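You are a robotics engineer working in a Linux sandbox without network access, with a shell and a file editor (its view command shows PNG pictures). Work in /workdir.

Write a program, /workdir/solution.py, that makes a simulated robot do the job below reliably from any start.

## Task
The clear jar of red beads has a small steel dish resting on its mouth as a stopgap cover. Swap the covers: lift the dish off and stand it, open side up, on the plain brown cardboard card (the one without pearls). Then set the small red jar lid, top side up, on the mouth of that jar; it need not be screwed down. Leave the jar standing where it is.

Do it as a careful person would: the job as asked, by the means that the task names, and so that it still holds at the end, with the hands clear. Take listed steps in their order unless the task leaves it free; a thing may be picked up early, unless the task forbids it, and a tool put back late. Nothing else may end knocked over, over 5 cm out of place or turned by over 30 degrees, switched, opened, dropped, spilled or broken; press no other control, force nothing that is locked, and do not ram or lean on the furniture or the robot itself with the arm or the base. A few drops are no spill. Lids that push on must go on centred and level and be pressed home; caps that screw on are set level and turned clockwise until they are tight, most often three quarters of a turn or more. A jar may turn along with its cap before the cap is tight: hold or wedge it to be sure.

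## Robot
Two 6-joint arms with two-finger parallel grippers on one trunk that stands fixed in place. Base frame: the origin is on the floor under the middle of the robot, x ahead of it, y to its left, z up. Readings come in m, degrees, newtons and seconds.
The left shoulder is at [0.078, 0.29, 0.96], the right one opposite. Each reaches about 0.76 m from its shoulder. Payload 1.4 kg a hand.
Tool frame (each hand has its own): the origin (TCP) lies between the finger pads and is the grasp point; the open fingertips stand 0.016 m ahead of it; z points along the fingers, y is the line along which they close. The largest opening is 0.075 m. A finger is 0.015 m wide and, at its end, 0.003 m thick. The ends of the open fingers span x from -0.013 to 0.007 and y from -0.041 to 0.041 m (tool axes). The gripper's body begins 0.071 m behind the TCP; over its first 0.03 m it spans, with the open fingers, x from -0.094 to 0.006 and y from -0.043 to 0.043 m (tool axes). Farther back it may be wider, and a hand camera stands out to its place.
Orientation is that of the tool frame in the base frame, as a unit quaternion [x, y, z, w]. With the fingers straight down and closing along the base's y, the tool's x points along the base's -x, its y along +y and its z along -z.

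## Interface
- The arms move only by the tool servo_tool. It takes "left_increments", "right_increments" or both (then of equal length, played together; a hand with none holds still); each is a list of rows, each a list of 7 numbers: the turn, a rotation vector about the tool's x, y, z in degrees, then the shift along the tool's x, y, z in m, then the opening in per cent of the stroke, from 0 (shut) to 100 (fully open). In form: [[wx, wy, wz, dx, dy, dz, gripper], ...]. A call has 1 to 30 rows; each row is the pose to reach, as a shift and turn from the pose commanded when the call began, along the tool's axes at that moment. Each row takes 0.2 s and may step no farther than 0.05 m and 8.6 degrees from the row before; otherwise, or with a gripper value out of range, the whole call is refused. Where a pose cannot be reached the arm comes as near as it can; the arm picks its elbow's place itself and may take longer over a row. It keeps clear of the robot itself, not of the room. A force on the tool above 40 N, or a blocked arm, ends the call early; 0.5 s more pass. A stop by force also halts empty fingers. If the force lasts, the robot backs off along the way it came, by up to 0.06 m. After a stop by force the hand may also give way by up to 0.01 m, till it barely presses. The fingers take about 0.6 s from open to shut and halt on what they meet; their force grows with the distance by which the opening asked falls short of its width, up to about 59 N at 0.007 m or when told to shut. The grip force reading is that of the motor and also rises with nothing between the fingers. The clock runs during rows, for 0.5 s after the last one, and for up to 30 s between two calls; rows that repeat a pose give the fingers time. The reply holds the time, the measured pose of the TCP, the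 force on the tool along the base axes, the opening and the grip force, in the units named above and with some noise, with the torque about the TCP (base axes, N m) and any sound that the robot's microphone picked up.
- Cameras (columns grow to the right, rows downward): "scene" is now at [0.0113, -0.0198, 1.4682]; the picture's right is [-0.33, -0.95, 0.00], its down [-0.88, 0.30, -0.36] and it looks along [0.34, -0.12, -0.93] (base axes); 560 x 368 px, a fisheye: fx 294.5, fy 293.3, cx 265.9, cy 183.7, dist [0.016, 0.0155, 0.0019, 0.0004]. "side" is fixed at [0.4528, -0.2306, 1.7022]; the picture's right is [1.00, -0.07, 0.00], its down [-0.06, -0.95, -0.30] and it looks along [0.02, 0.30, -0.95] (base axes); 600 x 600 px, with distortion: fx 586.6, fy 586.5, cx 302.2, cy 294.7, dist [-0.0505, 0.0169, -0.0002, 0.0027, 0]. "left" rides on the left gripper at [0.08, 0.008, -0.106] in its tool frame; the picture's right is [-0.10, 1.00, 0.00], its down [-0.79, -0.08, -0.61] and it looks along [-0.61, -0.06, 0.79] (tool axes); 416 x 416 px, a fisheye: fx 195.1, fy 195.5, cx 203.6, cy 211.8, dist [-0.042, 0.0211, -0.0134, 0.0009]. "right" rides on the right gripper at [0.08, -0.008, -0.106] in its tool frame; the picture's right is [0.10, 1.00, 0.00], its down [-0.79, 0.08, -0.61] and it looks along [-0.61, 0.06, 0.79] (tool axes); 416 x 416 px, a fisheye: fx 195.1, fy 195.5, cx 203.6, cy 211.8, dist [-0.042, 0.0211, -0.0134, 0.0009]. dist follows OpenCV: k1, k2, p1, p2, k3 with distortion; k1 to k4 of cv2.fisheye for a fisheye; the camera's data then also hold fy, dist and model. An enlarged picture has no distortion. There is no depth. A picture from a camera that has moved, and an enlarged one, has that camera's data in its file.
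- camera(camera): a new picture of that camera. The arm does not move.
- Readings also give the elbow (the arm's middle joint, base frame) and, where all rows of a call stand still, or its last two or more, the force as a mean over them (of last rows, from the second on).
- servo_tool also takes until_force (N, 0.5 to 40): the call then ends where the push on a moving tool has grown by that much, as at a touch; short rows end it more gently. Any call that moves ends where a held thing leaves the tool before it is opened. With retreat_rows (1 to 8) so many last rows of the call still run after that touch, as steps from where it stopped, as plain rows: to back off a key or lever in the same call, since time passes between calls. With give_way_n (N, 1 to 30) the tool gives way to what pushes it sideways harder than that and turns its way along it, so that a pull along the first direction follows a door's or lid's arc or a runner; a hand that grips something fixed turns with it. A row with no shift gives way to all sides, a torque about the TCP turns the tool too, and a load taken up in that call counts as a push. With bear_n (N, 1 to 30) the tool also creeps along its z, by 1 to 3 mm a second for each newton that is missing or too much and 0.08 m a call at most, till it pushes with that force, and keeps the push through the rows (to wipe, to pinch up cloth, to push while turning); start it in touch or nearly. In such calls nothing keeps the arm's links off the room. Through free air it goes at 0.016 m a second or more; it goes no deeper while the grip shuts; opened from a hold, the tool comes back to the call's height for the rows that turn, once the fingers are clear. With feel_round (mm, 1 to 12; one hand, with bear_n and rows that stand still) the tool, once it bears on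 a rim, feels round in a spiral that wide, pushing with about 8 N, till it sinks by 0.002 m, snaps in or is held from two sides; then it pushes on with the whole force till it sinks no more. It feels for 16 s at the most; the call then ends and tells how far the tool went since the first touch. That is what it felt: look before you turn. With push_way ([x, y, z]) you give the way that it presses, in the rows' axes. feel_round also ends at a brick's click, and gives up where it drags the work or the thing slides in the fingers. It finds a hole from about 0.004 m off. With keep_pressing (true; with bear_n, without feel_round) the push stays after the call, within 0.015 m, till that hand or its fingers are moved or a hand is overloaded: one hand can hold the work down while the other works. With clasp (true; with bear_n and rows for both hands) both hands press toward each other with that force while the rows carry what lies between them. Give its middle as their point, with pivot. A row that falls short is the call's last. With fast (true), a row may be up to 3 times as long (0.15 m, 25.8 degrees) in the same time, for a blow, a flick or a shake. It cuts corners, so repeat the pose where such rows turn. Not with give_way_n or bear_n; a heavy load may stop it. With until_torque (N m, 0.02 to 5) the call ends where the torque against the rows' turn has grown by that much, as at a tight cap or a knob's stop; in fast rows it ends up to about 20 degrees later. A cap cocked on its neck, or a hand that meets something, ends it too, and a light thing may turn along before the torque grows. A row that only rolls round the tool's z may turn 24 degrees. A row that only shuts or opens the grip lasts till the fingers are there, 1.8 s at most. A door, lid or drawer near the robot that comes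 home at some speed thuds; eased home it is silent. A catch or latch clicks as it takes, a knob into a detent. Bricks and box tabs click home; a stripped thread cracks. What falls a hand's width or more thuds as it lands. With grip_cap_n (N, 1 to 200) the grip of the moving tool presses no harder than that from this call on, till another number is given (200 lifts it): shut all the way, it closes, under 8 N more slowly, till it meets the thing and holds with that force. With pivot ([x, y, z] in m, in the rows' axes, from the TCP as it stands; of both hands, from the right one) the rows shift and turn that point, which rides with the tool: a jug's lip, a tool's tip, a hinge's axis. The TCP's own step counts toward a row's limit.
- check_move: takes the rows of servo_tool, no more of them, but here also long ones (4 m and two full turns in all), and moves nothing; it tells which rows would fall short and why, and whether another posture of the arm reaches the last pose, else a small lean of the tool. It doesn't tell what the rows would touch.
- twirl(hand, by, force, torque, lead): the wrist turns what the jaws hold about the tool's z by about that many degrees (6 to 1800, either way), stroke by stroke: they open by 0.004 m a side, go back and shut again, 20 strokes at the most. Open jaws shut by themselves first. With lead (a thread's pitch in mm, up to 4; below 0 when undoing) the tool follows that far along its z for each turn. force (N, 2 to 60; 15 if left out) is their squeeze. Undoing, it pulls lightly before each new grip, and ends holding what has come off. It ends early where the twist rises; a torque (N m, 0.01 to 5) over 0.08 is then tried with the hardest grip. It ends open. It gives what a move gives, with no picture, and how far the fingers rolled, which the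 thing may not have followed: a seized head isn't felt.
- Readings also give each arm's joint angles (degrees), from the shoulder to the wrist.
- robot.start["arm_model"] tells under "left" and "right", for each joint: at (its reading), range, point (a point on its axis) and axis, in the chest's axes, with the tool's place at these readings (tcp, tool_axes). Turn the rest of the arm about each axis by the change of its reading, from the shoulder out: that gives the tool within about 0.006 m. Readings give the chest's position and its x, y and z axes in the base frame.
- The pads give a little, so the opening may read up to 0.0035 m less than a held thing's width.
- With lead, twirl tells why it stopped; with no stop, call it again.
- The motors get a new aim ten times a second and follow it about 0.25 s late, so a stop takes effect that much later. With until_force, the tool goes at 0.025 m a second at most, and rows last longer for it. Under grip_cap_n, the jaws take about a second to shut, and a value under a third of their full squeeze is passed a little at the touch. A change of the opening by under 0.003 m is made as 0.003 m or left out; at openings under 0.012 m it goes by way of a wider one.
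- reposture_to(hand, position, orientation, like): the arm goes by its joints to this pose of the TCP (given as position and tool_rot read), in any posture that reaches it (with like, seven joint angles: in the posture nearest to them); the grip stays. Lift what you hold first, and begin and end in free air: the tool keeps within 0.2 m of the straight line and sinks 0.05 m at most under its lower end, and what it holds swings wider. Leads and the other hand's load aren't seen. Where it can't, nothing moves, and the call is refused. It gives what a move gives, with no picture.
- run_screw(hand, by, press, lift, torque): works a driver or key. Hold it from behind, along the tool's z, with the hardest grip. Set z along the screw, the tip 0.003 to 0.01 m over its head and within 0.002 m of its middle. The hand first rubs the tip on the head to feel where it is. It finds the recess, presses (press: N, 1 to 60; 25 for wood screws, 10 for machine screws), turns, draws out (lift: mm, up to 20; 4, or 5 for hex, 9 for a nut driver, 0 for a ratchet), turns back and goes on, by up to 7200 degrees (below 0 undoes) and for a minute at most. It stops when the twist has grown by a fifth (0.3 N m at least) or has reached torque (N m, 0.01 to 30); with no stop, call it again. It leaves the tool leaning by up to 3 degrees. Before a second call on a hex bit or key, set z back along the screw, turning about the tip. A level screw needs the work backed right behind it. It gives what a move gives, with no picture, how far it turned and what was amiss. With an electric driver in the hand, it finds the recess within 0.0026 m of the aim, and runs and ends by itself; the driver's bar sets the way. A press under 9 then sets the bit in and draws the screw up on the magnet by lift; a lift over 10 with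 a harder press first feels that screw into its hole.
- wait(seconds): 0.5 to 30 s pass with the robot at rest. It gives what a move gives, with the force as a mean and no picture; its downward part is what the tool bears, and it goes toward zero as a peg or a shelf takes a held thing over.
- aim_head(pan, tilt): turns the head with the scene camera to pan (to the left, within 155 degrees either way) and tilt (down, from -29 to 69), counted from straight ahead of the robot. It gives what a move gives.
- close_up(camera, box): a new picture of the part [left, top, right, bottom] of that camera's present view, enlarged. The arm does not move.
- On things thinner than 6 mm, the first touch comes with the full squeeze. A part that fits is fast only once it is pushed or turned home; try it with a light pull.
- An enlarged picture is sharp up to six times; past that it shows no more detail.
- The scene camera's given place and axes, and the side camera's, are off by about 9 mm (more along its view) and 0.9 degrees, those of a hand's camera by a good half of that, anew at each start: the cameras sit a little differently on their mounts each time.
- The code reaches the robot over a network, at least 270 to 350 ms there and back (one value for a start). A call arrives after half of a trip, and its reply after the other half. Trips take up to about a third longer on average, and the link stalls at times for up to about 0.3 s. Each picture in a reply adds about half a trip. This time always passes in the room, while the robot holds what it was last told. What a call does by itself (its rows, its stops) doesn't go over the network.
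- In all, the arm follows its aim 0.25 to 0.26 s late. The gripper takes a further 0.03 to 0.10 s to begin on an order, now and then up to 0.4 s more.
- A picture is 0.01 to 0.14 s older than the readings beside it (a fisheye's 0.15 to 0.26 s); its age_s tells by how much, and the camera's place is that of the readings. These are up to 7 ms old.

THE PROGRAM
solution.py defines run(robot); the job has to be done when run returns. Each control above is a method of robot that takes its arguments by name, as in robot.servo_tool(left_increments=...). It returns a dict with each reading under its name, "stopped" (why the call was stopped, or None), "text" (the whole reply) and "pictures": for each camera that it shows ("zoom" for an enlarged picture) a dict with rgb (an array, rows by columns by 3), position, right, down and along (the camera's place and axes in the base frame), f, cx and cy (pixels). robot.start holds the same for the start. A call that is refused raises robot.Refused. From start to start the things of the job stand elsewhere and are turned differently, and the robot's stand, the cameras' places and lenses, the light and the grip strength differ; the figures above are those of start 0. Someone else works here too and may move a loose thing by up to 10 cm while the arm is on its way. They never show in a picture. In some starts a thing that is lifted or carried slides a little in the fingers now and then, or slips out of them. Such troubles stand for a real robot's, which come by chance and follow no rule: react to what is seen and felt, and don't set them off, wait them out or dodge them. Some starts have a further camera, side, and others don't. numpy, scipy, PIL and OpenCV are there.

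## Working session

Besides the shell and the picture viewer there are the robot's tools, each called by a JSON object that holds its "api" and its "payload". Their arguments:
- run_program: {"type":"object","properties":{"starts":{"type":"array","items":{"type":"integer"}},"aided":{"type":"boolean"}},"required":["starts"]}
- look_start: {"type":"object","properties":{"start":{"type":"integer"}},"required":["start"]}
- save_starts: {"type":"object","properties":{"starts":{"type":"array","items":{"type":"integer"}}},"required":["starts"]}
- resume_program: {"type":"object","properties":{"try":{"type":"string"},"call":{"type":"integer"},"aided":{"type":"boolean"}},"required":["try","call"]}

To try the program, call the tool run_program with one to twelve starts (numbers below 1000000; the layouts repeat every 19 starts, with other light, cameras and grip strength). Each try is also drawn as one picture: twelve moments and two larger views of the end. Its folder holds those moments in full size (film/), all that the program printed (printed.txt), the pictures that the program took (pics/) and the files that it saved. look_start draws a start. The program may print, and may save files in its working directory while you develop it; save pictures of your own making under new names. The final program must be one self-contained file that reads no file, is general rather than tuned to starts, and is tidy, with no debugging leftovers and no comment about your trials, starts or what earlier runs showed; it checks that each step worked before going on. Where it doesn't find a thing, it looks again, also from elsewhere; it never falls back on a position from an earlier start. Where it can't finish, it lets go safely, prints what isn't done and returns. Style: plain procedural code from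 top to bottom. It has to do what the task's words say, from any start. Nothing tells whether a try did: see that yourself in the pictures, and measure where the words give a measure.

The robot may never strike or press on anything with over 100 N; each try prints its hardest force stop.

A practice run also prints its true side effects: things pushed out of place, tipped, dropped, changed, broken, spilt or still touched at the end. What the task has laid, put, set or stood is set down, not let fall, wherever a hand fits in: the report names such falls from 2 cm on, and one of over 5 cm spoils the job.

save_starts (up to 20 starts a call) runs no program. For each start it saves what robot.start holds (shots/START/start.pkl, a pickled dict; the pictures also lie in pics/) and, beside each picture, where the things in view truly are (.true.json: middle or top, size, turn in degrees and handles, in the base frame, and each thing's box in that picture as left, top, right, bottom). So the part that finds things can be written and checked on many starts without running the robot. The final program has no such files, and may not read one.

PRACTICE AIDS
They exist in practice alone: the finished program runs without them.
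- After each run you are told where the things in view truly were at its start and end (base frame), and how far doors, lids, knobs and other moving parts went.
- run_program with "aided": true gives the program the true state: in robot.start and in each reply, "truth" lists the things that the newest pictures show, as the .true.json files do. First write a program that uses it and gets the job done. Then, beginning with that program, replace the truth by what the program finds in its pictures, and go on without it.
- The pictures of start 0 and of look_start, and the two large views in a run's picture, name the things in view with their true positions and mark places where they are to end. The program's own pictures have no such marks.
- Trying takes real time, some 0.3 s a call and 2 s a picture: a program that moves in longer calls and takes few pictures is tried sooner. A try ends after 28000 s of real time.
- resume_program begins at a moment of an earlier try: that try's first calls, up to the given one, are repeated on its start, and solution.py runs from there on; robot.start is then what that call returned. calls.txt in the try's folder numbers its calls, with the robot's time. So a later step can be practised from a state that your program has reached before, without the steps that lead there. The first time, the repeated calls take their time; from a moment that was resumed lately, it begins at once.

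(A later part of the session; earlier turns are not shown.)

```bash
cd /workdir && sed -n 1,480p solution.py
```

```text
"""Swaps the covers of the bead jar: the steel dish goes on the plain card, the red lid on the jar.

The head camera finds the things. The hand cameras then guide each grasp and each setting down, by
fitting the things' known outlines to enlarged pictures. A pose is a pair (place, axes).
"""
from itertools import product
from types import SimpleNamespace

import cv2
import numpy as np
from scipy.spatial import ConvexHull
from scipy.spatial.transform import Rotation

UP = np.array([0.0, 0.0, 1.0])
LEVEL = np.eye(3)
TABLE = 0.76
MOUTH = TABLE + 0.088
SEAT = MOUTH - 0.0065
TRAVEL_HEIGHT = 0.96

# Round things as (radius, height) pairs: dish and lid from their foot, the jar's collar from its mouth.
DISH = [(0.027, 0), (0.0355, 0.009), (0.0388, 0.013), (0.0405, 0.018), (0.0448, 0.035)]
LID = [(0.0226, 0), (0.0229, 0.0008), (0.0229, 0.0113), (0.0226, 0.0123), (0.0218, 0.013)]
COLLAR = [(0.02275, -0.0148), (0.02275, -0.013)]
NECK_RADIUS = 0.020
CARD = np.array([0.10, 0.06])
SIZE = {'dish': 0.05, 'lid': 0.026, 'jar': 0.03, 'card': 0.06}
LEAST_SHARE = {'dish': 0.55, 'lid': 0.7, 'jar': 0.6, 'card': 0.65}
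EMPTY_GAP = 0.0008
GRIP_WIDTH = {'dish': (EMPTY_GAP, 0.012), 'lid': (0.036, 0.048)}
SQUEEZE = {'dish': 200, 'lid': 30}
HOOK_TILT = 6
LEAST_RATING = -35

# The hand as balls (x, y, z, radius) in the tool frame: camera, its line of sight, fingers, body.
HAND = np.array([[0.08, 0, -0.106, 0.028], [0.053, 0, -0.065, 0.022], [0.027, 0, -0.025, 0.02],
                 [0, 0.04, 0.005, 0.012], [0, -0.04, 0.005, 0.012], [-0.02, 0.045, -0.035, 0.025],
                 [-0.02, -0.045, -0.035, 0.025], [-0.045, 0, -0.086, 0.055], [-0.044, 0, -0.15, 0.045]])


class Setback(Exception):
    """A step did not work out; the robot has to look again."""


# ---------------------------------------------------------------- geometry

def unit(v):
    return v / (np.linalg.norm(v, axis=-1, keepdims=True) + 1e-12)


def turn(axis, degrees):
    return Rotation.from_euler(axis, degrees, degrees=True).as_matrix()


def turn_vector(axes):
    return Rotation.from_matrix(axes).as_rotvec(degrees=True)


def upright(axis, yaw):
    """Axes with the given z whose x heads along the yaw."""
    left = unit(np.cross(axis, turn('z', yaw)[:, 0]))
    return np.c_[np.cross(left, axis), left, axis]


def angle_between(a, b):
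    return np.degrees(np.arctan2(np.linalg.norm(np.cross(a, b)), a @ b))


def apart(a, b):
    return np.linalg.norm((a - b)[..., :2], axis=-1)


def compose(pose, local):
    return pose[0] + pose[1] @ local[0], pose[1] @ local[1]


def relative(pose, other):
    """The other pose in the frame of the first."""
    return pose[1].T @ (other[0] - pose[0]), pose[1].T @ other[1]


def raised(pose, height):
    return pose[0] + height * pose[1][:, 2], pose[1]


def grid(centre, half, step):
    marks = np.arange(-half, half + step / 2, step)
    return centre + np.stack(np.meshgrid(marks, marks, [0]), -1).reshape(-1, 3)


# ---------------------------------------------------------------- outlines
# An outline has a row for each edge point: its place and direction in the thing's own frame, and
# the side on which the thing's colour is stronger (1 left, -1 right, 0 not known).

def line(start, end, count, side=1):
    steps = (np.arange(count)[:, None] + 0.5) / count
    return np.c_[start + steps * (end - start), np.tile([*unit(end - start), side], (count, 1))]


def arc(radius, height, first, last, count, side=1):
    angles = first + (last - first) * (np.arange(count) + 0.5) / count
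    cos, sin, one = np.cos(angles), np.sin(angles), np.ones(count)
    return np.c_[radius * cos, radius * sin, height * one, -sin, cos, 0 * one, side * one]


def silhouette(profile, eye, count, side=1):
    """Outline of a round, convex thing as seen from the eye."""
    points = np.vstack([arc(radius, height, 0, 2 * np.pi, 120)[:, :3] for radius, height in profile])
    ahead = unit(-eye)
    right = unit(np.cross(ahead, [1e-3, 2e-3, 1]))
    flat = (points - eye) @ np.c_[right, np.cross(right, ahead)] / ((points - eye) @ ahead)[:, None]
    ring = ConvexHull(flat).vertices
    ring = np.r_[ring, ring[0]]
    way = np.r_[0, np.cumsum(np.linalg.norm(np.diff(flat[ring], axis=0), axis=1))]
    marks = np.linspace(0, way[-1], count, endpoint=False)
    piece = np.searchsorted(way, marks, 'right') - 1
    start, span = points[ring[piece]], np.diff(points[ring], axis=0)[piece]
    share = (marks - way[piece]) / np.diff(way)[piece]
    return np.c_[start + share[:, None] * span, unit(span), np.full(count, side)]


def outline_of(kind, eye):
    if kind in ('lid', 'glaring lid'):
        return silhouette(LID, eye, 100, int(kind == 'lid'))
    if kind == 'jar':
        near = np.arctan2(eye[1], eye[0])
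        return np.r_[silhouette(COLLAR, eye, 80), arc(NECK_RADIUS, COLLAR[1][1], near - 1.2, near + 1.2, 18, -1),
                     arc(NECK_RADIUS, COLLAR[0][1], near + 1.9, near + 4.4, 18, -1)]
    if kind == 'dish':
        wall = silhouette(DISH, eye, 70, 0)
        if eye[2] < DISH[-1][1]:
            return wall
        return np.r_[arc(*DISH[-1], 0, 2 * np.pi, 70, 0), wall[wall[:, 2] < DISH[-1][1] - 0.002]]
    if kind == 'card':
        corners = np.array([[1, 1, 0], [-1, 1, 0], [-1, -1, 0], [1, -1, 0]]) * [*CARD / 2, 0]
        return np.vstack([line(corners[i], corners[(i + 1) % 4], 14) for i in range(4)])
    finger = np.array([[0.005, 0.0438, -0.004], [0.005, 0.0403, 0.016], [0.005, 0.0375, 0.016],
                       [-0.0054, 0.0375, 0.016], [-0.0152, 0.0375, 0.006]])
    return np.vstack([line(finger[i] * [1, side, 1], finger[i + 1] * [1, side, 1], count, -side * (i < 2))
                      for side in (1, -1) for i, count in enumerate((14, 3, 8, 10))])


# ---------------------------------------------------------------- pictures

def project(view, points):
    """Pixels of base-frame points in a fisheye or an enlarged picture."""
    d = (points - view['position']) @ np.c_[view['right'], view['down'], view['along']]
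    if view.get('model') == 'fisheye':
        off_axis = np.hypot(d[..., 0], d[..., 1]) + 1e-12
        angle = np.minimum(np.arctan2(off_axis, d[..., 2]), 1.5)
        scale = angle * np.polyval([*view['dist'][::-1], 1], angle ** 2) / off_axis
    else:
        scale = 1 / np.maximum(d[..., 2], 1e-3)
    return d[..., :2] * scale[..., None] * [view['f'], view.get('fy', view['f'])] + [view['cx'], view['cy']]


def camera_axes(view):
    return Rotation.from_matrix(np.c_[view['right'], view['down'], view['along']]).as_matrix()


def inside(view, pixels):
    return np.all((pixels > 3) & (pixels < np.array(view['rgb'].shape[1::-1]) - 4), axis=-1)


def sample(image, pixels):
    return cv2.remap(image, pixels.astype(np.float32), None, cv2.INTER_LINEAR, borderMode=cv2.BORDER_REPLICATE)


def tint(view, kind):
    """What sets this kind of thing off from the table: its red, its tan or its brightness."""
    rgb = cv2.GaussianBlur(view['rgb'].astype(np.float32), (0, 0), 0.7)
    if kind in ('dish', 'fingers', 'glaring lid'):
        return 0.5 * np.log(rgb.mean(2) + 20)
    light = rgb.reshape(-1, 3)[::7]
    light = light[light[:, 2] >= np.median(light[:, 2])]
    red, green, blue = np.moveaxis(rgb / np.median((light + 1) / (light[:, 1:2] + 1), axis=0), 2, 0)
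    if kind == 'card':
        return 1.5 * np.clip((red - blue) / (red + blue + 15), 0, 0.3)
    return np.clip((red - np.maximum(green, blue)) / (red + green + 15), 0, 0.35)


def trace(view, outline, places, axes):
    """Pixels of an outline and their normals, which point to its left, at one or many places."""
    points = places[..., None, :] + outline[:, :3] @ axes.T
    pixels = project(view, points)
    along = unit(project(view, points + 1e-4 * outline[:, 3:6] @ axes.T) - pixels)
    return pixels, along[..., ::-1] * [1, -1]


def hide(view, kind, pose):
    """Notes in the view what part of the picture a thing covers."""
    pixels, _ = trace(view, outline_of(kind, (view['position'] - pose[0]) @ pose[1]), *pose)
    mask = np.zeros(view['rgb'].shape[:2], np.uint8)
    cv2.fillConvexPoly(mask, cv2.convexHull(np.clip(pixels, -3000, 3000).astype(np.int32)), 255)
    view['hidden'] = cv2.dilate(mask, np.ones((9, 9), np.uint8))


def visible(view, pixels):
    if 'hidden' not in view:
        return inside(view, pixels)
    return inside(view, pixels) & (sample(view['hidden'], pixels) == 0)


def candidates(view, kind, places, turns, blur, count, spacing):
    """The poses, out of many, at which the picture's edges best agree with the thing's outline."""
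    slope = np.dstack(np.gradient(cv2.GaussianBlur(tint(view, kind), (0, 0), blur))[::-1]) * blur
    slope /= np.sqrt((slope ** 2).sum(2, keepdims=True) + 0.012 ** 2)
    scores = np.zeros((len(turns), len(places)))
    for row, axes in zip(scores, turns):
        for first in range(0, len(places), 2000):
            some = places[first:first + 2000]
            outline = outline_of(kind, (view['position'] - some.mean(0)) @ axes)[::2]
            pixels, normals = trace(view, outline, some, axes)
            edge = sample(slope, pixels)
            across = (edge * normals).sum(-1)
            agree = np.where(across * outline[:, 6] < 0, -across ** 2, 2 * across ** 2 - (edge ** 2).sum(-1))
            row[first:first + 2000] = (np.maximum(agree, -0.2) * visible(view, pixels)).mean(1)
    poses = []
    while len(poses) < count and scores.size and scores.max() > 0.05:
        row, column = np.unravel_index(np.argmax(scores), scores.shape)
        poses.append((places[column], turns[row]))
        scores[:, np.linalg.norm(places - places[column], axis=1) < spacing] = 0
    return poses


def nearest_edges(strength, offsets, reach):
    """For each rung of samples across an outline, the offset and the strength of its best edge."""
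    middle = strength[:, 1:-1]
    peaks = middle * (middle >= strength[:, :-2]) * (middle > strength[:, 2:])
    best = np.argmax(peaks * np.exp(-(offsets[1:-1] / reach) ** 2), axis=1)
    rows = np.arange(len(strength))
    before, peak, after = (strength[rows, best + i] for i in range(3))
    between = np.clip((after - before) / np.maximum(2 * peak - before - after, 1e-9), -1, 1)
    return offsets[best + 1] + 0.25 * between, peaks[rows, best]


def refine(view, kind, pose, lean):
    """Draws the outline onto the nearest edges. Gives the pose and the share of it that is seen."""
    colour = tint(view, kind)
    rgb = cv2.GaussianBlur(np.sqrt(view['rgb'].astype(np.float32) / 255), (0, 0), 0.7)
    grain = np.median(np.linalg.norm(np.gradient(rgb, axis=1), axis=2)) / 2
    prior = np.diag(np.r_[50, 50, 50, 1 / np.radians([lean, lean, 30 if kind == 'card' else lean])])
    place, axes = pose
    for reach in (9, 7, 5, 4, 3, 2.5, 2, 2):
        outline = outline_of(kind, (view['position'] - place) @ axes)
        pixels, normals = trace(view, outline, place, axes)
        offsets = np.arange(-reach - 1, reach + 1.1, 0.5)
        rungs = pixels[:, None] + offsets[:, None] * normals[:, None]
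        if reach > 3:
            strength = np.gradient(sample(colour, rungs), 0.5, axis=1)
            strength = np.where(outline[:, 6:] == 0, np.abs(strength), strength * outline[:, 6:])
        else:
            strength = np.linalg.norm(np.gradient(sample(rgb, rungs), 0.5, axis=1), axis=2) / 2
        miss, peak = nearest_edges(strength, offsets, reach)
        shown = visible(view, pixels[None])[0]
        trust = shown * np.clip(peak / 0.015, 0, 1) / (0.6 * reach)
        levers = outline[:, :3] @ axes.T
        shifts = np.stack([((project(view, place + levers + 1e-5 * way) - pixels) * normals).sum(1) * 1e5
                           for way in LEVEL], 1)
        effect = np.c_[shifts, np.cross(levers, shifts)]
        drift = np.r_[place - pose[0], np.radians(turn_vector(axes @ pose[1].T))]
        change = np.zeros(6)
        for _ in range(4):
            weight = trust / (1 + ((miss - effect @ change) / (0.3 * reach)) ** 2)
            change = np.linalg.lstsq(np.r_[effect * weight[:, None], prior],
                                     np.r_[miss * weight, -prior @ drift], rcond=None)[0]
        place, axes = place + change[:3], Rotation.from_rotvec(change[3:]).as_matrix() @ axes
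    edges, along = pixels + miss[:, None] * normals, normals[:, ::-1] * [1, -1]
    ends = sample(rgb, np.stack([edges - 1.5 * along, edges + 1.5 * along]))
    clean = peak > np.maximum(2 * grain, 2 * np.linalg.norm(ends[1] - ends[0], axis=1) / 6)
    seen = shown & clean & (np.abs(miss - effect @ change) < 1.2)
    return (place, axes), seen.sum() / max(shown.sum(), 0.4 * len(outline))


def looks_right(view, kind, pose):
    """Whether lid and collar are red where there is no glare, and the card is tan and plain."""
    if kind == 'dish':
        return True
    if kind == 'card':
        pixels = project(view, pose[0] + (grid(np.zeros(3), 0.45, 0.05) * [*CARD, 0]) @ pose[1].T).reshape(19, 19, 2)
        pattern = np.hypot(*np.gradient(sample(tint(view, 'dish'), pixels)))
        return np.median(pattern) < 0.025 and np.median(sample(tint(view, kind), pixels)) > 0.08
    ring = arc(0.021, 0.004, 0, 2 * np.pi, 24) if kind == 'lid' else arc(0.0215, -0.014, 0, 2 * np.pi, 24)
    pixels = project(view, pose[0] + ring[:, :3] @ pose[1].T)[None]
    return np.percentile(sample(tint(view, kind), pixels), 75) > 0.08


def fit(view, kind, guess, reach, lean=6, turns=None):
    """The thing's pose within reach of a guess, and the share of its outline that is seen."""
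    sight = guess[0] - view['position']
    right = unit(np.cross(sight, view['down']))
    scale = np.linalg.norm(project(view, guess[0] + 0.001 * right) - project(view, guess[0])) / 0.001
    step = max(3 / scale, reach / 16)
    layers = int(reach / (0.03 * np.linalg.norm(sight)))
    places = np.vstack([grid(UP * reach * i / max(layers, 1), reach, step) for i in range(-layers, layers + 1)])
    places = guess[0] + places @ np.array([right, unit(np.cross(sight, right)), unit(sight)])
    best = guess, 0
    for looks in ('lid', 'glaring lid') if kind == 'lid' else (kind,):
        for start in candidates(view, looks, places, turns or [guess[1]], max(1.5, 0.55 * step * scale), 3, 0.008):
            best = max(best, refine(view, looks, start, lean), key=lambda found: found[1])
            if best[1] > (0.9 if kind in ('fingers', 'lid') else 0.75):
                return best
    return best


def enlarge(robot, name, camera, centre, radius):
    """An enlarged picture of the ball round the centre."""
    sight = centre - camera['position']
    right = unit(np.cross(sight, camera['down']))
    ring = arc(radius, 0, 0, 2 * np.pi, 24)[:, :2] @ np.array([right, unit(np.cross(sight, right))])
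    pixels = project(camera, centre + ring)
    size = np.array(camera['rgb'].shape[1::-1])
    low, high = np.clip(pixels.min(0), 0, size - 30), np.clip(pixels.max(0), 30, size)
    box = [int(v) for v in (*low, *np.maximum(high, low + 30))]
    return robot.close_up(camera=name, box=box)['pictures']['zoom']


def hunt(wide, close_view, kind, places):
    """Looks for a thing among many places of a wide picture and checks the best ones from close by."""
    turns = [turn('z', yaw) for yaw in range(0, 180, 10)] if kind == 'card' else [LEVEL]
    pixels = project(wide, places + 0.004 * UP)
    likely = inside(wide, pixels)
    if kind in ('card', 'lid'):
        columns, rows = pixels[likely].astype(int).T
        likely[likely] = cv2.blur(tint(wide, kind), (5, 5))[rows, columns] > 0.1
    best = None, LEAST_SHARE[kind]
    for start in candidates(wide, kind, places[likely], turns, 1.6, 5, 0.04):
        view = close_view(start[0], SIZE[kind] + 0.035)
        pose, share = fit(view, kind, start, 0.02, lean=3)
        if share > best[1] and looks_right(view, kind, pose):
            best = pose, share
        if best[1] > 0.85:
            break
    return best[0]


def survey(robot, kind, places):
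    """Looks for a thing with the head camera, turning the head if need be. Gives its pose, or None."""
    for pan, tilt in ((3, 58), (-25, 52), (30, 60)):
        robot.aim_head(pan=pan, tilt=tilt)
        camera = robot.camera(camera='scene')['pictures']['scene']
        wide = enlarge(robot, 'scene', camera, camera['position'] + camera['along'], 0.46)
        pose = hunt(wide, lambda centre, radius: enlarge(robot, 'scene', camera, centre, radius), kind, places)
        if pose is not None:
            height = places[np.argmin(np.abs(places[:, 2] - pose[0][2])), 2]
            sight = pose[0] - camera['position']
            return pose[0] + sight * (height - pose[0][2]) / sight[2], pose[1]
    return None


def table_places(heights, near=None):
    """The places in front of the robot at which a thing may be: all, or those near where it last stood."""
    places = np.vstack([grid(np.array([0.5, 0, height]), 0.5, 0.004) for height in heights])
    places = places[(places[:, 0] > 0.12) & (places[:, 0] < 0.85)]
    return places if near is None else places[apart(places, near[0]) < 0.15]


# ---------------------------------------------------------------- moving an arm

def read(arm, reply):
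    arm.pose = np.array(reply[arm.name + '_position']), Rotation.from_quat(reply[arm.name + '_tool_rot']).as_matrix()
    arm.gap = reply[arm.name + '_finger_gap']


def new_arm(robot, name):
    side = 1 if name == 'left' else -1
    arm = SimpleNamespace(robot=robot, name=name, side=side, base=np.array([0.06, 0.3 * side, 0.96]), opening=100,
                          camera=robot.start['pictures'][name], camera_error=np.zeros(3), calibration=0,
                          load=None, grip=None, free_spot=None, tries=0)
    read(arm, robot.start)
    arm.aim = arm.pose
    arm.mount = relative(arm.pose, (arm.camera['position'], camera_axes(arm.camera)))
    return arm


def move(arm, pose, opening=None, pace=0.03, hold=0, **options):
    """Commands a straight move to the pose, or as near as the arm reaches, at `pace` metres a row."""
    for _ in range(40):
        if joints(arm, pose)[1] > 8:
            break
        pose = pose[0] - 0.003 * unit((pose[0] - arm.base) * [1, 1, 0]), pose[1]
    shift, twist = relative(arm.aim, pose)
    twist = turn_vector(twist)
    if stretched(arm, pose) or stretched(arm, arm.aim):
        hold = max(hold, 8 if np.linalg.norm(shift) > 0.008 else 2)
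    if opening is not None:
        arm.opening = opening
    count = int(np.clip(np.ceil(max(np.linalg.norm(shift) / pace, np.linalg.norm(twist) / 7)), 1, 30 - hold))
    shares = np.minimum(np.arange(1, count + hold + 1) / count, 1)
    rows = [[*(twist * share), *(shift * share), arm.opening] for share in shares]
    reply = arm.robot.servo_tool(**{arm.name + '_increments': rows}, **options)
    read(arm, reply)
    arm.aim = arm.pose if reply['stopped'] or 'out of reach' in reply['text'] else pose
    if arm.load and arm.gap < EMPTY_GAP and not check_load(arm):
        lost, arm.load = arm.load, None
        raise Setback(f'the {lost} slipped out of the fingers')
    if reply['stopped']:
        raise Setback(f'the {arm.name} arm stopped: {reply["stopped"]}')


def steer(arm, shift, axes=None, **options):
    """Corrects the tool by a measured shift, and towards new axes, allowing for the joints' friction."""
    lead = arm.aim[0] - arm.pose[0]
    if np.linalg.norm(lead) > 0.028:
        raise Setback(f'the {arm.name} hand is held up by something')
    sideways = unit(np.cross(UP, arm.pose[0] - arm.base))
    aim_axes = arm.aim[1] if axes is None else axes @ arm.pose[1].T @ arm.aim[1]
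    move(arm, (arm.aim[0] + shift - 0.4 * (lead @ sideways) * sideways, aim_axes), **{'pace': 0.006, **options})


def rise(arm, height, **options):
    move(arm, (arm.pose[0] + height * UP, arm.aim[1]), **{'pace': 0.012, **options})


def travel(arm, pose, height=TRAVEL_HEIGHT, pace=0.03):
    """Goes up to the height, across and down to the pose, and comes to rest there."""
    if arm.pose[0][2] < height - 0.02:
        rise(arm, height - arm.pose[0][2], pace=pace)
    if pose[0][2] < height:
        move(arm, (np.r_[pose[0][:2], height], pose[1]), pace=pace)
        pace = 0.015
    move(arm, pose, pace=pace, hold=2)


def park(arm):
    if arm.opening < 100:
        rise(arm, 0.04)
        move(arm, arm.aim, opening=100)
    travel(arm, (np.array([0.22, 0.42 * arm.side, 1.03]), turn('z', 30 * arm.side) @ hand_axes(10)))


# ---------------------------------------------------------------- looking with a hand

def hand_view(arm, picture):
    """A hand camera's picture with the camera's place put right. The tool's pose is taken from it, too."""
    axes = camera_axes(picture) @ arm.mount[1].T
    arm.pose = picture['position'] - axes @ arm.mount[0], axes
    return dict(picture, position=picture['position'] - axes @ arm.camera_error)


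def look(arm, centre, radius):
    place, axes = compose(arm.pose, (arm.mount[0] - arm.camera_error, arm.mount[1]))
    camera = dict(arm.camera, position=place, right=axes[:, 0], down=axes[:, 1], along=axes[:, 2])
    return hand_view(arm, enlarge(arm.robot, arm.name, camera, centre, radius))


def calibrate(arm):
    """Finds how far the hand camera sits off its given place, from the tips of the open fingers."""
    view = look(arm, raised(arm.pose, 0.01)[0], 0.062)
    pose, share = fit(view, 'fingers', arm.pose, 0.02, lean=0.5)
    if share > max(0.7, arm.calibration):
        arm.camera_error, arm.calibration = arm.camera_error + relative(arm.pose, pose)[0], share


def sight(arm, kind, guess, reach):
    """The pose of a thing that should be within reach of the guess, or None if a second, wider look misses it too."""
    for span in (reach, reach + 0.025):
        view = look(arm, guess[0] + (0.02 * UP if kind == 'dish' else 0), SIZE[kind] + span + 0.005)
        if arm.load:
            hide(view, arm.load, load_pose(arm))
        pose, share = fit(view, kind, guess, span)
        if share > LEAST_SHARE[kind]:
            return pose
        arm.robot.wait(seconds=1)
    return None


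def load_pose(arm):
    return compose(arm.pose, arm.grip)


def check_load(arm, view=None):
    """Measures anew how the load sits in the fingers. Gives whether it was seen there."""
    guess = load_pose(arm)
    if view is None:
        view = look(arm, raised(guess, SIZE[arm.load] / 3)[0], SIZE[arm.load] + 0.018)
    pose, share = fit(view, arm.load, guess, 0.003)
    if share < 0.65:
        turns = [guess[1] @ turn('xy', [x, y]) for x in (-6, 0, 6) for y in range(-24, 25, 6)]
        pose, share = max((pose, share), fit(view, arm.load, guess, 0.014, turns=turns), key=lambda found: found[1])
```

```bash
cd /workdir && sed -n 481,960p solution.py
```

```text
    grip = relative(arm.pose, pose)
    if share < 0.5 or abs(np.linalg.norm(grip[0]) - np.linalg.norm(arm.grip[0])) > 0.009:
        return False
    arm.grip = grip
    return True


def search(arm, kind, places):
    """Looks for a thing in the whole view of a hand camera. Gives its pose, or None."""
    wide = hand_view(arm, arm.robot.camera(camera=arm.name)['pictures'][arm.name])
    return hunt(wide, lambda centre, radius: look(arm, centre, radius), kind, places)


def find_near(arm, kind, guess):
    """Finds a thing from the hand's place above it, also if it has been moved."""
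    pose = sight(arm, kind, guess, 0.04)
    if pose is None:
        pose = search(arm, kind, np.vstack([grid(guess[0] + lift * UP, 0.14, 0.003) for lift in (-0.015, 0, 0.015)]))
    if pose is None:
        pose = survey(arm.robot, kind, table_places([TABLE if kind == 'card' else MOUTH], guess))
    if pose is None:
        raise Setback(f'the {kind} is not where it was')
    return pose


def look_around(arm, kind, places):
    """Looks for a thing with a hand held high over the table. Gives its pose, or None."""
    for tilt, height in ((25, 1.06), (10, 1.02)):
        travel(arm, (np.array([0.3, 0.16 * arm.side, height]), turn('z', -20 * arm.side) @ hand_axes(tilt)))
        pose = search(arm, kind, places)
        if pose is not None:
            break
    park(arm)
    return pose


def locate(arms, known, kind, heights):
    """Finds a thing that stands at one of the heights, with the head or else with a hand, and notes its pose.

    A thing that shows from nowhere may lie under another one; then it is sought where it was last seen.
    """
    places = table_places(heights, known.get(kind) if kind in ('card', 'jar') else None)
    pose = survey(arms[0].robot, kind, places)
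    for arm in arms:
        if pose is None:
            pose = look_around(arm, kind, places)
    if pose is not None:
        height = min(heights, key=lambda level: abs(level - pose[0][2]))
        known[kind] = np.r_[pose[0][:2], height], upright(UP, np.degrees(np.arctan2(*pose[1][1::-1, 0])))
    if kind not in known:
        raise Setback(f'the {kind} is not to be seen')
    return known[kind]


# ---------------------------------------------------------------- choosing a way to hold

def hand_axes(tilt, lean=0):
    """The fingers point down, tilted forward and leaned sideways by so many degrees."""
    return turn('x', lean) @ turn('y', -tilt) @ np.diag([-1.0, 1, -1])


def dish_grip(tilt, side):
    """The dish's pose in the tool frame when its wall is pinched on the left (1) or right (-1)."""
    axes = hand_axes(tilt, -14 * side)
    return relative((np.array([0, 0.0425 * side, 0.026]) - 0.008 * axes[:, 2], axes), (np.zeros(3), LEVEL))


def lid_grip(tilt):
    """The lid's pose in the tool frame when it is held across its ribbed side."""
    axes = hand_axes(tilt)
    return relative((0.011 * UP - 0.009 * axes[:, 2], axes), (np.zeros(3), LEVEL))


def tool_pose(grip, pose):
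    """Where the tool is when the thing that it holds in this grip has the pose."""
    axes = pose[1] @ grip[1].T
    return pose[0] - axes @ grip[0], axes


def joints(arm, pose):
    """The arm's angles at a tool pose: shoulder, elbow (below 0 out of reach), wrist's nod, swing and roll."""
    place, axes = pose
    upper, fore = 0.2637, 0.2523
    wrist = place - axes @ [0.044, 0, 0.166] - arm.base
    outward = unit(wrist * [1, 1, 0])
    sideways = np.cross(UP, outward)
    pitch = np.arctan2(axes[:, 2] @ outward, -axes[2, 2])
    far, high = wrist @ outward - 0.074 * np.sin(pitch) - 0.02, wrist[2] + 0.074 * np.cos(pitch)
    stretch = (far ** 2 + high ** 2 - upper ** 2 - fore ** 2) / (2 * upper * fore)
    elbow = np.arccos(max(stretch, -1)) if stretch < 1 else 1 - stretch
    shoulder = np.arctan2(far, high) - np.arctan2(fore * np.sin(elbow), upper + fore * np.cos(elbow))
    swing = np.arcsin(axes[:, 2] @ sideways)
    roll = angle_between(unit(sideways - np.sin(swing) * axes[:, 2]), axes[:, 1])
    return (*np.degrees([shoulder, elbow, np.pi - pitch - shoulder - elbow, swing]), roll)


def stretched(arm, pose):
    """Whether the arm is nearly straight. It is then slow to come to rest, and sags when it draws back."""
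    return joints(arm, pose)[1] < 40


def ease(arm, pose):
    """How far the arm's joints keep from their limits at a tool pose; below 0 it can't be held."""
    shoulder, elbow, nod, swing, roll = joints(arm, pose)
    return min(elbow - 12, 118 - roll, 2 * min(160 - elbow, 88 - abs(nod), 70 - abs(swing), shoulder + 60))


def clearance(pose, obstacles):
    """Room between the hand and the robot's trunk, the table or things given as (top middle, radius)."""
    balls, radii = pose[0] + HAND[:, :3] @ pose[1].T, HAND[:, 3]
    rooms = [np.maximum(apart(balls, top) - radius, balls[:, 2] - top[2]) - radii for top, radius in obstacles]
    return min(np.min([balls[:, 0] - radii - 0.12, *rooms]), 4 * (balls[0, 2] - TABLE - 0.018))


def best_yaw(arm, grip, place, obstacles):
    """The best heading at which to take or put a thing in this grip, after its rating; below 0 won't do."""
    heading = np.degrees(np.arctan2(*(place - arm.base)[1::-1]))
    ratings = []
    for change in range(-80, 81, 10):
        pose = tool_pose(grip, (place, turn('z', heading + change)))
        rating = min(40, ease(arm, pose), ease(arm, (pose[0] + 0.06 * UP, pose[1])), 1200 * clearance(pose, obstacles))
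        ratings.append((rating - 0.15 * abs(change) * (rating > 0), heading + change))
    return max(ratings)


def best_plan(plans, kind):
    """Of plans given as (rating, arm, grip, heading), the best one. An arm counts less the more it has tried."""
    plans = [plan for plan in plans if plan[0] >= LEAST_RATING]
    if not plans:
        raise Setback(f'no hand can take and put the {kind} as things stand')
    _, arm, grip, yaw = max(plans, key=lambda plan: plan[0] - 12 * plan[1].tries)
    arm.tries += 1
    return arm, grip, yaw


def tipped(grip, degrees):
    """The grip with the hand tilted farther forward. What is held in the old grip then hangs lower on the near side."""
    return grip[0], grip[1] @ turn('y', degrees)


# ---------------------------------------------------------------- handling

def come_over(arm, kind, place, grip, yaw, obstacles):
    """Brings the hand over a thing and sights it. Gives its pose, and the grip, tilted more if it is a long reach."""
    expected = place, turn('z', yaw)
    travel(arm, tool_pose(grip, raised(expected, 0.11 if place[2] == TABLE else 0.06)))
    if arm.calibration < 0.9:
        calibrate(arm)
    if not arm.calibration:
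        raise Setback(f'the {arm.name} camera does not show the fingertips')
    pose = sight(arm, kind, expected, 0.04)
    if pose is None or apart(pose[0], place) > 0.06:
        raise Setback(f'the {kind} is not where it was')
    pose = pose[0], upright(pose[1][:, 2], yaw)
    for _ in range(8):
        elbow = joints(arm, tool_pose(grip, pose))[1]
        if elbow < 28 and clearance(tool_pose(tipped(grip, 1), expected), obstacles) > 0:
            grip = tipped(grip, 1)
    return pose, grip


def pick(arm, kind, place, grip, yaw, obstacles):
    """Comes down on a thing under the hand camera's guidance and grips it. Gives where it stands."""
    pose, grip = come_over(arm, kind, place, grip, yaw, obstacles)
    opening = 50 if kind == 'dish' else 100
    for height in [0.09] * int(place[2] == TABLE) + [0.045, 0.025, 0.012, 0.004] + [0] * 5:
        goal = tool_pose(grip, raised(pose, height))
        shift = goal[0] - arm.pose[0]
        if height <= 0.004 and apart(goal[0], arm.pose[0]) < 0.002 and -0.002 < shift[2] - height < 0.003:
            break
        if height < 0.02 and apart(goal[0], arm.pose[0]) > 0.008:
            shift[2] = 0
        steer(arm, shift, goal[1] if height > 0.02 else None, opening=opening)
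        pose = sight(arm, kind, pose, 0.01)
        if pose is None:
            raise Setback(f'the {kind} is no longer under the hand')
        pose = pose[0], upright(pose[1][:, 2], yaw)
    if np.linalg.norm(tool_pose(grip, pose)[0] - arm.pose[0]) > 0.006:
        raise Setback(f'the hand does not get to the {kind}')
    move(arm, arm.aim, opening=0, hold=4, grip_cap_n=SQUEEZE[kind])
    if not GRIP_WIDTH[kind][0] < arm.gap < GRIP_WIDTH[kind][1]:
        move(arm, arm.aim, opening=opening, hold=2)
        raise Setback(f'the fingers missed the {kind}')
    arm.load, arm.grip = kind, relative(arm.pose, pose)
    return pose[0]


def carry_over(arm, kind, pose, obstacles):
    """Carries the load over the card or the jar, following it if it has been moved. Gives its pose and a heading."""
    for _ in range(4):
        grip = tipped(arm.grip, HOOK_TILT if arm.load == 'lid' else 0)
        rating, yaw = best_yaw(arm, grip, pose[0], obstacles)
        if rating < LEAST_RATING:
            break
        hover = tool_pose(grip, (np.r_[pose[0][:2], MOUTH + 0.05], turn('z', yaw)))
        if stretched(arm, hover):
            hover = hover[0] - 0.03 * turn('z', yaw)[:, 0], hover[1]
        travel(arm, hover, hover[0][2], pace=0.02)
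        check_load(arm)
        expected, pose = pose, find_near(arm, kind, pose)
        if apart(expected[0], pose[0]) < 0.035:
            return pose, yaw
    raise Setback(f'the {arm.name} hand does not get to the {kind}')


def lower_to_touch(arm):
    """Goes down in small steps until the load rests on something, and eases off."""
    stalls = 0
    for _ in range(20):
        before = arm.pose[0][2]
        steer(arm, -0.004 * UP)
        stalls = stalls + 1 if before - arm.pose[0][2] < 0.0012 else 0
        if stalls == 2:
            break
    move(arm, (arm.aim[0] + 0.005 * UP, arm.aim[1]))


def release(arm):
    """Opens the fingers round the load and lifts them clear."""
    kind, arm.load = arm.load, None
    if kind == 'lid':
        move(arm, arm.aim, hold=1, grip_cap_n=5)  # so light a thing can spring away from a firm grip
    move(arm, arm.aim, opening=45 if kind == 'dish' else 90, hold=3)
    rise(arm, 0.06)
    move(arm, arm.aim, opening=100)


def stands_on(arm, kind, support_kind, support, height, leeway, most_tilt):
    """Whether a thing that has been let go stands level on the middle of its support. Looks from up to three places."""
    guess = raised(support, height)
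    for _ in range(3):
        view = look(arm, guess[0] + SIZE[kind] / 3 * UP, SIZE[kind] + 0.024)
        pose, share = fit(view, kind, guess, 0.018)
        hide(view, kind, pose)
        under, under_share = fit(view, support_kind, (pose[0] - height * UP, support[1]), 0.01, lean=3)
        miss, depth = pose[0] - raised(under, height)[0], unit(pose[0] - view['position'])
        miss -= np.clip(miss @ depth, -0.0045, 0.0045) * depth  # one picture tells little along its line of sight
        seen = share > LEAST_SHARE[kind] and under_share > LEAST_SHARE[support_kind]
        if seen and np.linalg.norm(miss) < leeway and angle_between(pose[1][:, 2], under[1][:, 2]) < most_tilt:
            return True
        rise(arm, 0.025, hold=2)
    return False


def put_aside(arm, place, obstacles):
    """Sets the load down on the table."""
    _, yaw = best_yaw(arm, arm.grip, place, obstacles)
    travel(arm, tool_pose(arm.grip, (place + 0.03 * UP, turn('z', yaw))), MOUTH + 0.08, pace=0.015)
    lower_to_touch(arm)
    release(arm)


def clear_hands(arms):
    """Sets down what a hand still holds and takes the hands out of the way."""
    for arm in arms:
        for _ in range(3):
            try:
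                if arm.load:
                    put_aside(arm, *arm.free_spot)
                park(arm)
                break
            except (Setback, arm.robot.Refused) as trouble:
                print(trouble)


# ---------------------------------------------------------------- the dish

def lower_dish(arm, card, yaw, obstacles):
    """Brings the dish down to just above the card's middle. Gives the card's pose, or None if it has gone."""
    for height in (0.1, 0.05, 0.025, 0.012, 0.005):
        goal = tool_pose(arm.grip, (raised(card, height)[0], upright(card[1][:, 2], yaw)))
        level = height > 0.02 and ease(arm, goal) > 5 and clearance(goal, obstacles) > 0
        shift = goal[0] - arm.pose[0] if level else raised(card, height)[0] - load_pose(arm)[0]
        steer(arm, shift, goal[1] if level else None)
        if height > 0.02:
            check_load(arm)
            card = sight(arm, 'card', card, 0.01)
            if card is None:
                break
    return card


def move_dish(arms, known, again):
    """Stands the dish on the card. It is taken from the jar or, after a setback, from the table."""
    dish = locate(arms, known, 'dish', [MOUTH, TABLE] if again else [MOUTH])[0]
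    if dish[2] == MOUTH:
        known['jar'] = dish, LEVEL
    jar = dish if dish[2] == MOUTH else locate(arms, known, 'jar', [MOUTH])[0]
    covered = dish[2] == TABLE and 'card' in known and apart(dish, known['card'][0]) < 0.06
    card = known['card'] if covered else locate(arms, known, 'card', [TABLE])
    obstacles = [(jar, 0.03)]
    beside = obstacles if dish[2] == TABLE else []
    plans = []
    for arm, tilt, side in product(arms, range(15, 46, 5), (1, -1)):
        grip = dish_grip(tilt, side)
        take, yaw = best_yaw(arm, grip, dish, beside)
        put, _ = best_yaw(arm, grip, card[0], obstacles)
        plans.append((min(take, put) - 0.4 * abs(tilt - 25) + 0.1 * (take + put), arm, grip, yaw))
    arm, grip, yaw = best_plan(plans, 'dish')

    arm.free_spot = card[0], obstacles
    pick(arm, 'dish', dish, grip, yaw, beside)
    rise(arm, 0.05)
    for _ in range(4):
        known['card'], yaw = carry_over(arm, 'card', known['card'], obstacles)
        card = lower_dish(arm, known['card'], yaw, obstacles)
        if card is not None:
            break
    else:
        raise Setback('the card does not stay in view')
    lower_to_touch(arm)
    release(arm)
    known['dish'] = np.r_[card[0][:2], TABLE], LEVEL
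    if not stands_on(arm, 'dish', 'card', card, 0, leeway=0.012, most_tilt=10):
        raise Setback('the dish does not stand level in the middle of the card')


# ---------------------------------------------------------------- the lid

def jar_under_lid(arm, jar):
    """Measures the held lid and the jar in one picture. Gives the jar's pose, or None if either doesn't show."""
    low, high = jar[0] - 0.014 * UP, load_pose(arm)[0] + 0.008 * UP
    view = look(arm, (low + high) / 2, np.linalg.norm(high - low) / 2 + 0.027)
    if not check_load(arm, view):
        return None
    hide(view, 'lid', load_pose(arm))
    jar, share = fit(view, 'jar', jar, 0.006, lean=3)
    return jar if share > 0.5 else None


def hook_lid_on(arm, jar):
    """One try to bring the lid down over the neck. Gives whether it has got to its seat.

    The lid hangs a little lower on the robot's side and is kept short of the jar until that side is
    below the mouth. It then moves forward, so that the neck centres it, and on down to its seat.
    Where it pushes the jar's mouth aside, the hand brings it back. A stretched arm comes down on a
    slant, so that it never has to draw back.
    """
    at_rest, stalls, last_height = jar, 0, 1
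    slanting = stretched(arm, tool_pose(tipped(arm.grip, HOOK_TILT), jar))
    for _ in range(30):
        jar = jar_under_lid(arm, jar)
        if jar is None:
            break
        offset, axes = relative(jar, load_pose(arm))
        height = offset[2]
        lowest = height - NECK_RADIUS * np.linalg.norm(axes[:2, 2])
        if lowest > 0:
            at_rest = jar
        pushed = relative(at_rest, jar)[0] * [1, 1, 0]
        stalls = stalls + 1 if (stalls or height < 0.004) and last_height - height < 0.0006 else 0
        last_height = height
        if lowest < (-0.005 if stalls else -0.006) and np.linalg.norm(offset[:2]) < 0.003:
            return True
        astray = height < 0.003 and (offset[0] > 0.002 or abs(offset[1]) > 0.0025)
        if astray or stalls >= 4 or height < -0.008 or np.linalg.norm(pushed) > 0.006:
            break
        wanted = np.array([-0.002 if height > 0.001 else -0.0005, 0, height - np.clip(0.4 * height, 0.003, 0.01)])
        if slanting and height > 0.004:
            wanted[0] += min(offset[0] - wanted[0], 0) * (wanted[2] - 0.001) / height
        if height > 0.012:
            goal = tool_pose(tipped(arm.grip, HOOK_TILT), compose(jar, (wanted, LEVEL)))
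            steer(arm, goal[0] - arm.pose[0], goal[1])
            continue
        shift = (wanted - offset) * [0.8, 1, 1] - 1.5 * (pushed - np.clip(pushed, -0.0008, 0.0008))
        if 0.003 < height < 0.008 and np.linalg.norm(shift[:2]) > 0.002:
            shift[2] = -0.001
        steer(arm, jar[1] @ shift, pace=0.003)
    return False


def lift_off(arm):
    """Lifts the held lid a little. Gives whether it comes off: a seated lid takes the jar along, and is put back."""
    aim, height = arm.aim, arm.pose[0][2]
    for _ in range(8):
        if arm.pose[0][2] < height + 0.007:
            steer(arm, 0.004 * UP)
    jar = jar_under_lid(arm, (load_pose(arm)[0] + 0.003 * UP, LEVEL))
    if jar is None or relative(jar, load_pose(arm))[0][2] > -0.003:
        return True
    move(arm, aim, pace=0.003, hold=2)
    return False


def move_lid(arms, known, again):
    """Seats the lid on the jar. It is taken from the table or, after a setback, from where it lies on the jar."""
    lid = locate(arms, known, 'lid', [TABLE, SEAT] if again else [TABLE])[0]
    if lid[2] == TABLE:
        jar = locate(arms, known, 'jar', [MOUTH])[0]
        known['free spot'] = lid
    else:
        jar = np.r_[lid[:2], MOUTH]
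    obstacles = [(jar, 0.03), (known['dish'][0] + 0.04 * UP, 0.05)]
    beside = obstacles if lid[2] == TABLE else []
    plans = []
    for arm, tilt in product(arms, range(20, 48, 3)):
        grip = lid_grip(tilt)
        take, yaw = best_yaw(arm, grip, lid, beside)
        put, _ = best_yaw(arm, tipped(grip, HOOK_TILT), jar, [])
        plans.append((min(take, put) - 0.3 * abs(tilt - 29) + 0.1 * put, arm, grip, yaw))
    arm, grip, yaw = best_plan(plans, 'lid')

    arm.free_spot = known['free spot'], obstacles
    taken_from = pick(arm, 'lid', lid, grip, yaw, beside)
    if lid[2] == TABLE:
        arm.free_spot = taken_from, obstacles
        rise(arm, 0.05)
    seated, axes = lid[2] == SEAT and not lift_off(arm), LEVEL
    for _ in range(6):
        if not seated:
            (jar, axes), yaw = carry_over(arm, 'jar', (jar, LEVEL), [])
            seated = hook_lid_on(arm, (jar, upright(axes[:, 2], yaw))) or not lift_off(arm)
    if not seated:
        raise Setback('the lid does not go onto the neck')
    mouth = load_pose(arm)[0] + (MOUTH - SEAT) * UP, axes
    release(arm)
    known['lid'] = np.r_[mouth[0][:2], SEAT], LEVEL
    if not stands_on(arm, 'lid', 'jar', mouth, SEAT - MOUTH, leeway=0.002, most_tilt=4):
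        raise Setback('the lid does not sit level and down on the neck')


# ---------------------------------------------------------------- the job

def attempt(step, arms, known):
    """Tries a step until it works, and clears the hands after each try. Gives whether it has worked."""
    for arm in arms:
        arm.tries = 0
    for count in range(5):
        try:
            step(arms, known, again=count > 0)
            return True
        except (Setback, arms[0].robot.Refused) as trouble:
            print(trouble)
        finally:
            clear_hands(arms)
    return False


def run(robot):
    arms = [new_arm(robot, 'left'), new_arm(robot, 'right')]
    for arm in arms:
        calibrate(arm)
    clear_hands(arms)
    known = {}
    if not attempt(move_dish, arms, known):
        print('Not done: the dish is not on the card, and the lid is not on the jar.')
    elif not attempt(move_lid, arms, known):
        print('Not done: the dish is on the card, but the lid is not on the jar.')
    else:
        print('Done: the dish stands on the card and the lid sits on the jar.')
```

```bash
cd /workdir && cat mont.py; cut -c1-170 runs/042_start246/calls.txt | sed -n 1,125p
```

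```text
import sys,cv2,numpy as np,os
def mont(files,out,cols=4,size=None):
    ims=[]
    for f in files:
        im=cv2.imread(f) if isinstance(f,str) else f.copy()
        if size: s=size/max(im.shape[:2]);im=cv2.resize(im,None,fx=s,fy=s,interpolation=cv2.INTER_AREA if s<1 else cv2.INTER_CUBIC)
        if isinstance(f,str): cv2.putText(im,f.replace('runs/','').replace('/pics','').replace('.png','')[-34:],(3,14),0,.45,(0,255,0),1)
        ims.append(im)
    h=max(i.shape[0] for i in ims);w=max(i.shape[1] for i in ims)
    ims=[cv2.copyMakeBorder(i,0,h-i.shape[0],0,w-i.shape[1],0) for i in ims]
    while len(ims)%cols: ims.append(ims[0]*0)
    cv2.imwrite(out,np.vstack([np.hstack(ims[r:r+cols]) for r in range(0,len(ims),cols)]))
if __name__=='__main__':
    mont(sys.argv[4:],sys.argv[1],int(sys.argv[2]),int(sys.argv[3]))
1 0.2 s close_up
2 0.8 s close_up
3 3.5 s servo_tool
4 7.3 s servo_tool
5 8.9 s aim_head
6 9.3 s camera
7 9.8 s close_up
8 10.7 s close_up
9 11.4 s close_up
10 12.0 s close_up
11 12.5 s close_up
12 13.1 s close_up
13 14.7 s aim_head
14 15.0 s camera
15 15.5 s close_up
16 16.2 s close_up
17 20.1 s servo_tool
18 21.8 s servo_tool
19 22.1 s close_up
20 24.3 s wait
21 24.6 s close_up
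22 26.8 s wait
23 30.6 s servo_tool
24 32.1 s servo_tool
25 33.4 s aim_head
26 33.7 s camera
27 34.2 s close_up
28 35.2 s close_up
29 35.8 s close_up
30 36.4 s close_up
31 37.0 s close_up
32 37.6 s close_up
33 39.2 s aim_head
34 39.5 s camera
35 40.0 s close_up
36 40.5 s close_up
37 44.3 s servo_tool
38 45.9 s servo_tool
39 46.2 s close_up
40 48.4 s wait
41 48.7 s close_up
42 50.9 s wait
43 54.7 s servo_tool
44 56.2 s servo_tool
45 57.5 s aim_head
46 57.9 s camera
47 58.4 s close_up
48 59.5 s close_up
49 60.0 s close_up
50 60.6 s close_up
51 61.2 s close_up
52 61.8 s close_up
53 63.4 s aim_head
54 63.7 s camera
55 64.2 s close_up
56 64.7 s close_up
57 65.3 s close_up
58 65.8 s close_up
59 66.4 s close_up
60 68.3 s aim_head
61 68.7 s camera
62 69.1 s close_up
63 71.3 s aim_head
64 71.6 s camera
65 72.1 s close_up
66 72.6 s close_up
67 73.2 s close_up
68 73.8 s close_up
69 77.2 s servo_tool
70 77.5 s camera
71 78.1 s close_up
72 78.7 s close_up
73 80.8 s servo_tool
74 81.1 s camera
75 81.7 s close_up
76 82.2 s close_up
77 85.7 s servo_tool
78 88.9 s servo_tool
79 89.3 s camera
80 89.8 s close_up
81 90.5 s close_up
82 92.5 s servo_tool
83 92.8 s camera
84 96.3 s servo_tool
85 98.0 s aim_head
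86 98.3 s camera
87 98.7 s close_up
88 99.2 s close_up
89 105.3 s servo_tool
90 108.5 s servo_tool
91 108.8 s close_up
92 112.8 s servo_tool
93 113.1 s close_up
94 117.9 s servo_tool
95 118.2 s close_up
96 120.2 s wait
97 120.5 s close_up
98 122.6 s wait
99 125.8 s servo_tool
100 127.7 s servo_tool
101 130.5 s servo_tool
102 135.9 s servo_tool
103 137.4 s servo_tool
104 138.7 s aim_head
105 139.1 s camera
106 139.5 s close_up
107 140.7 s close_up
108 141.3 s close_up
109 141.9 s close_up
110 142.6 s close_up
111 143.1 s close_up
112 144.7 s aim_head
113 145.0 s camera
114 145.5 s close_up
115 146.0 s close_up
116 150.0 s servo_tool
117 151.6 s servo_tool
118 152.0 s close_up
119 154.6 s servo_tool
120 155.0 s close_up
121 156.9 s servo_tool
122 157.2 s close_up
123 159.0 s servo_tool
124 159.3 s close_up
125 160.8 s servo_tool
```

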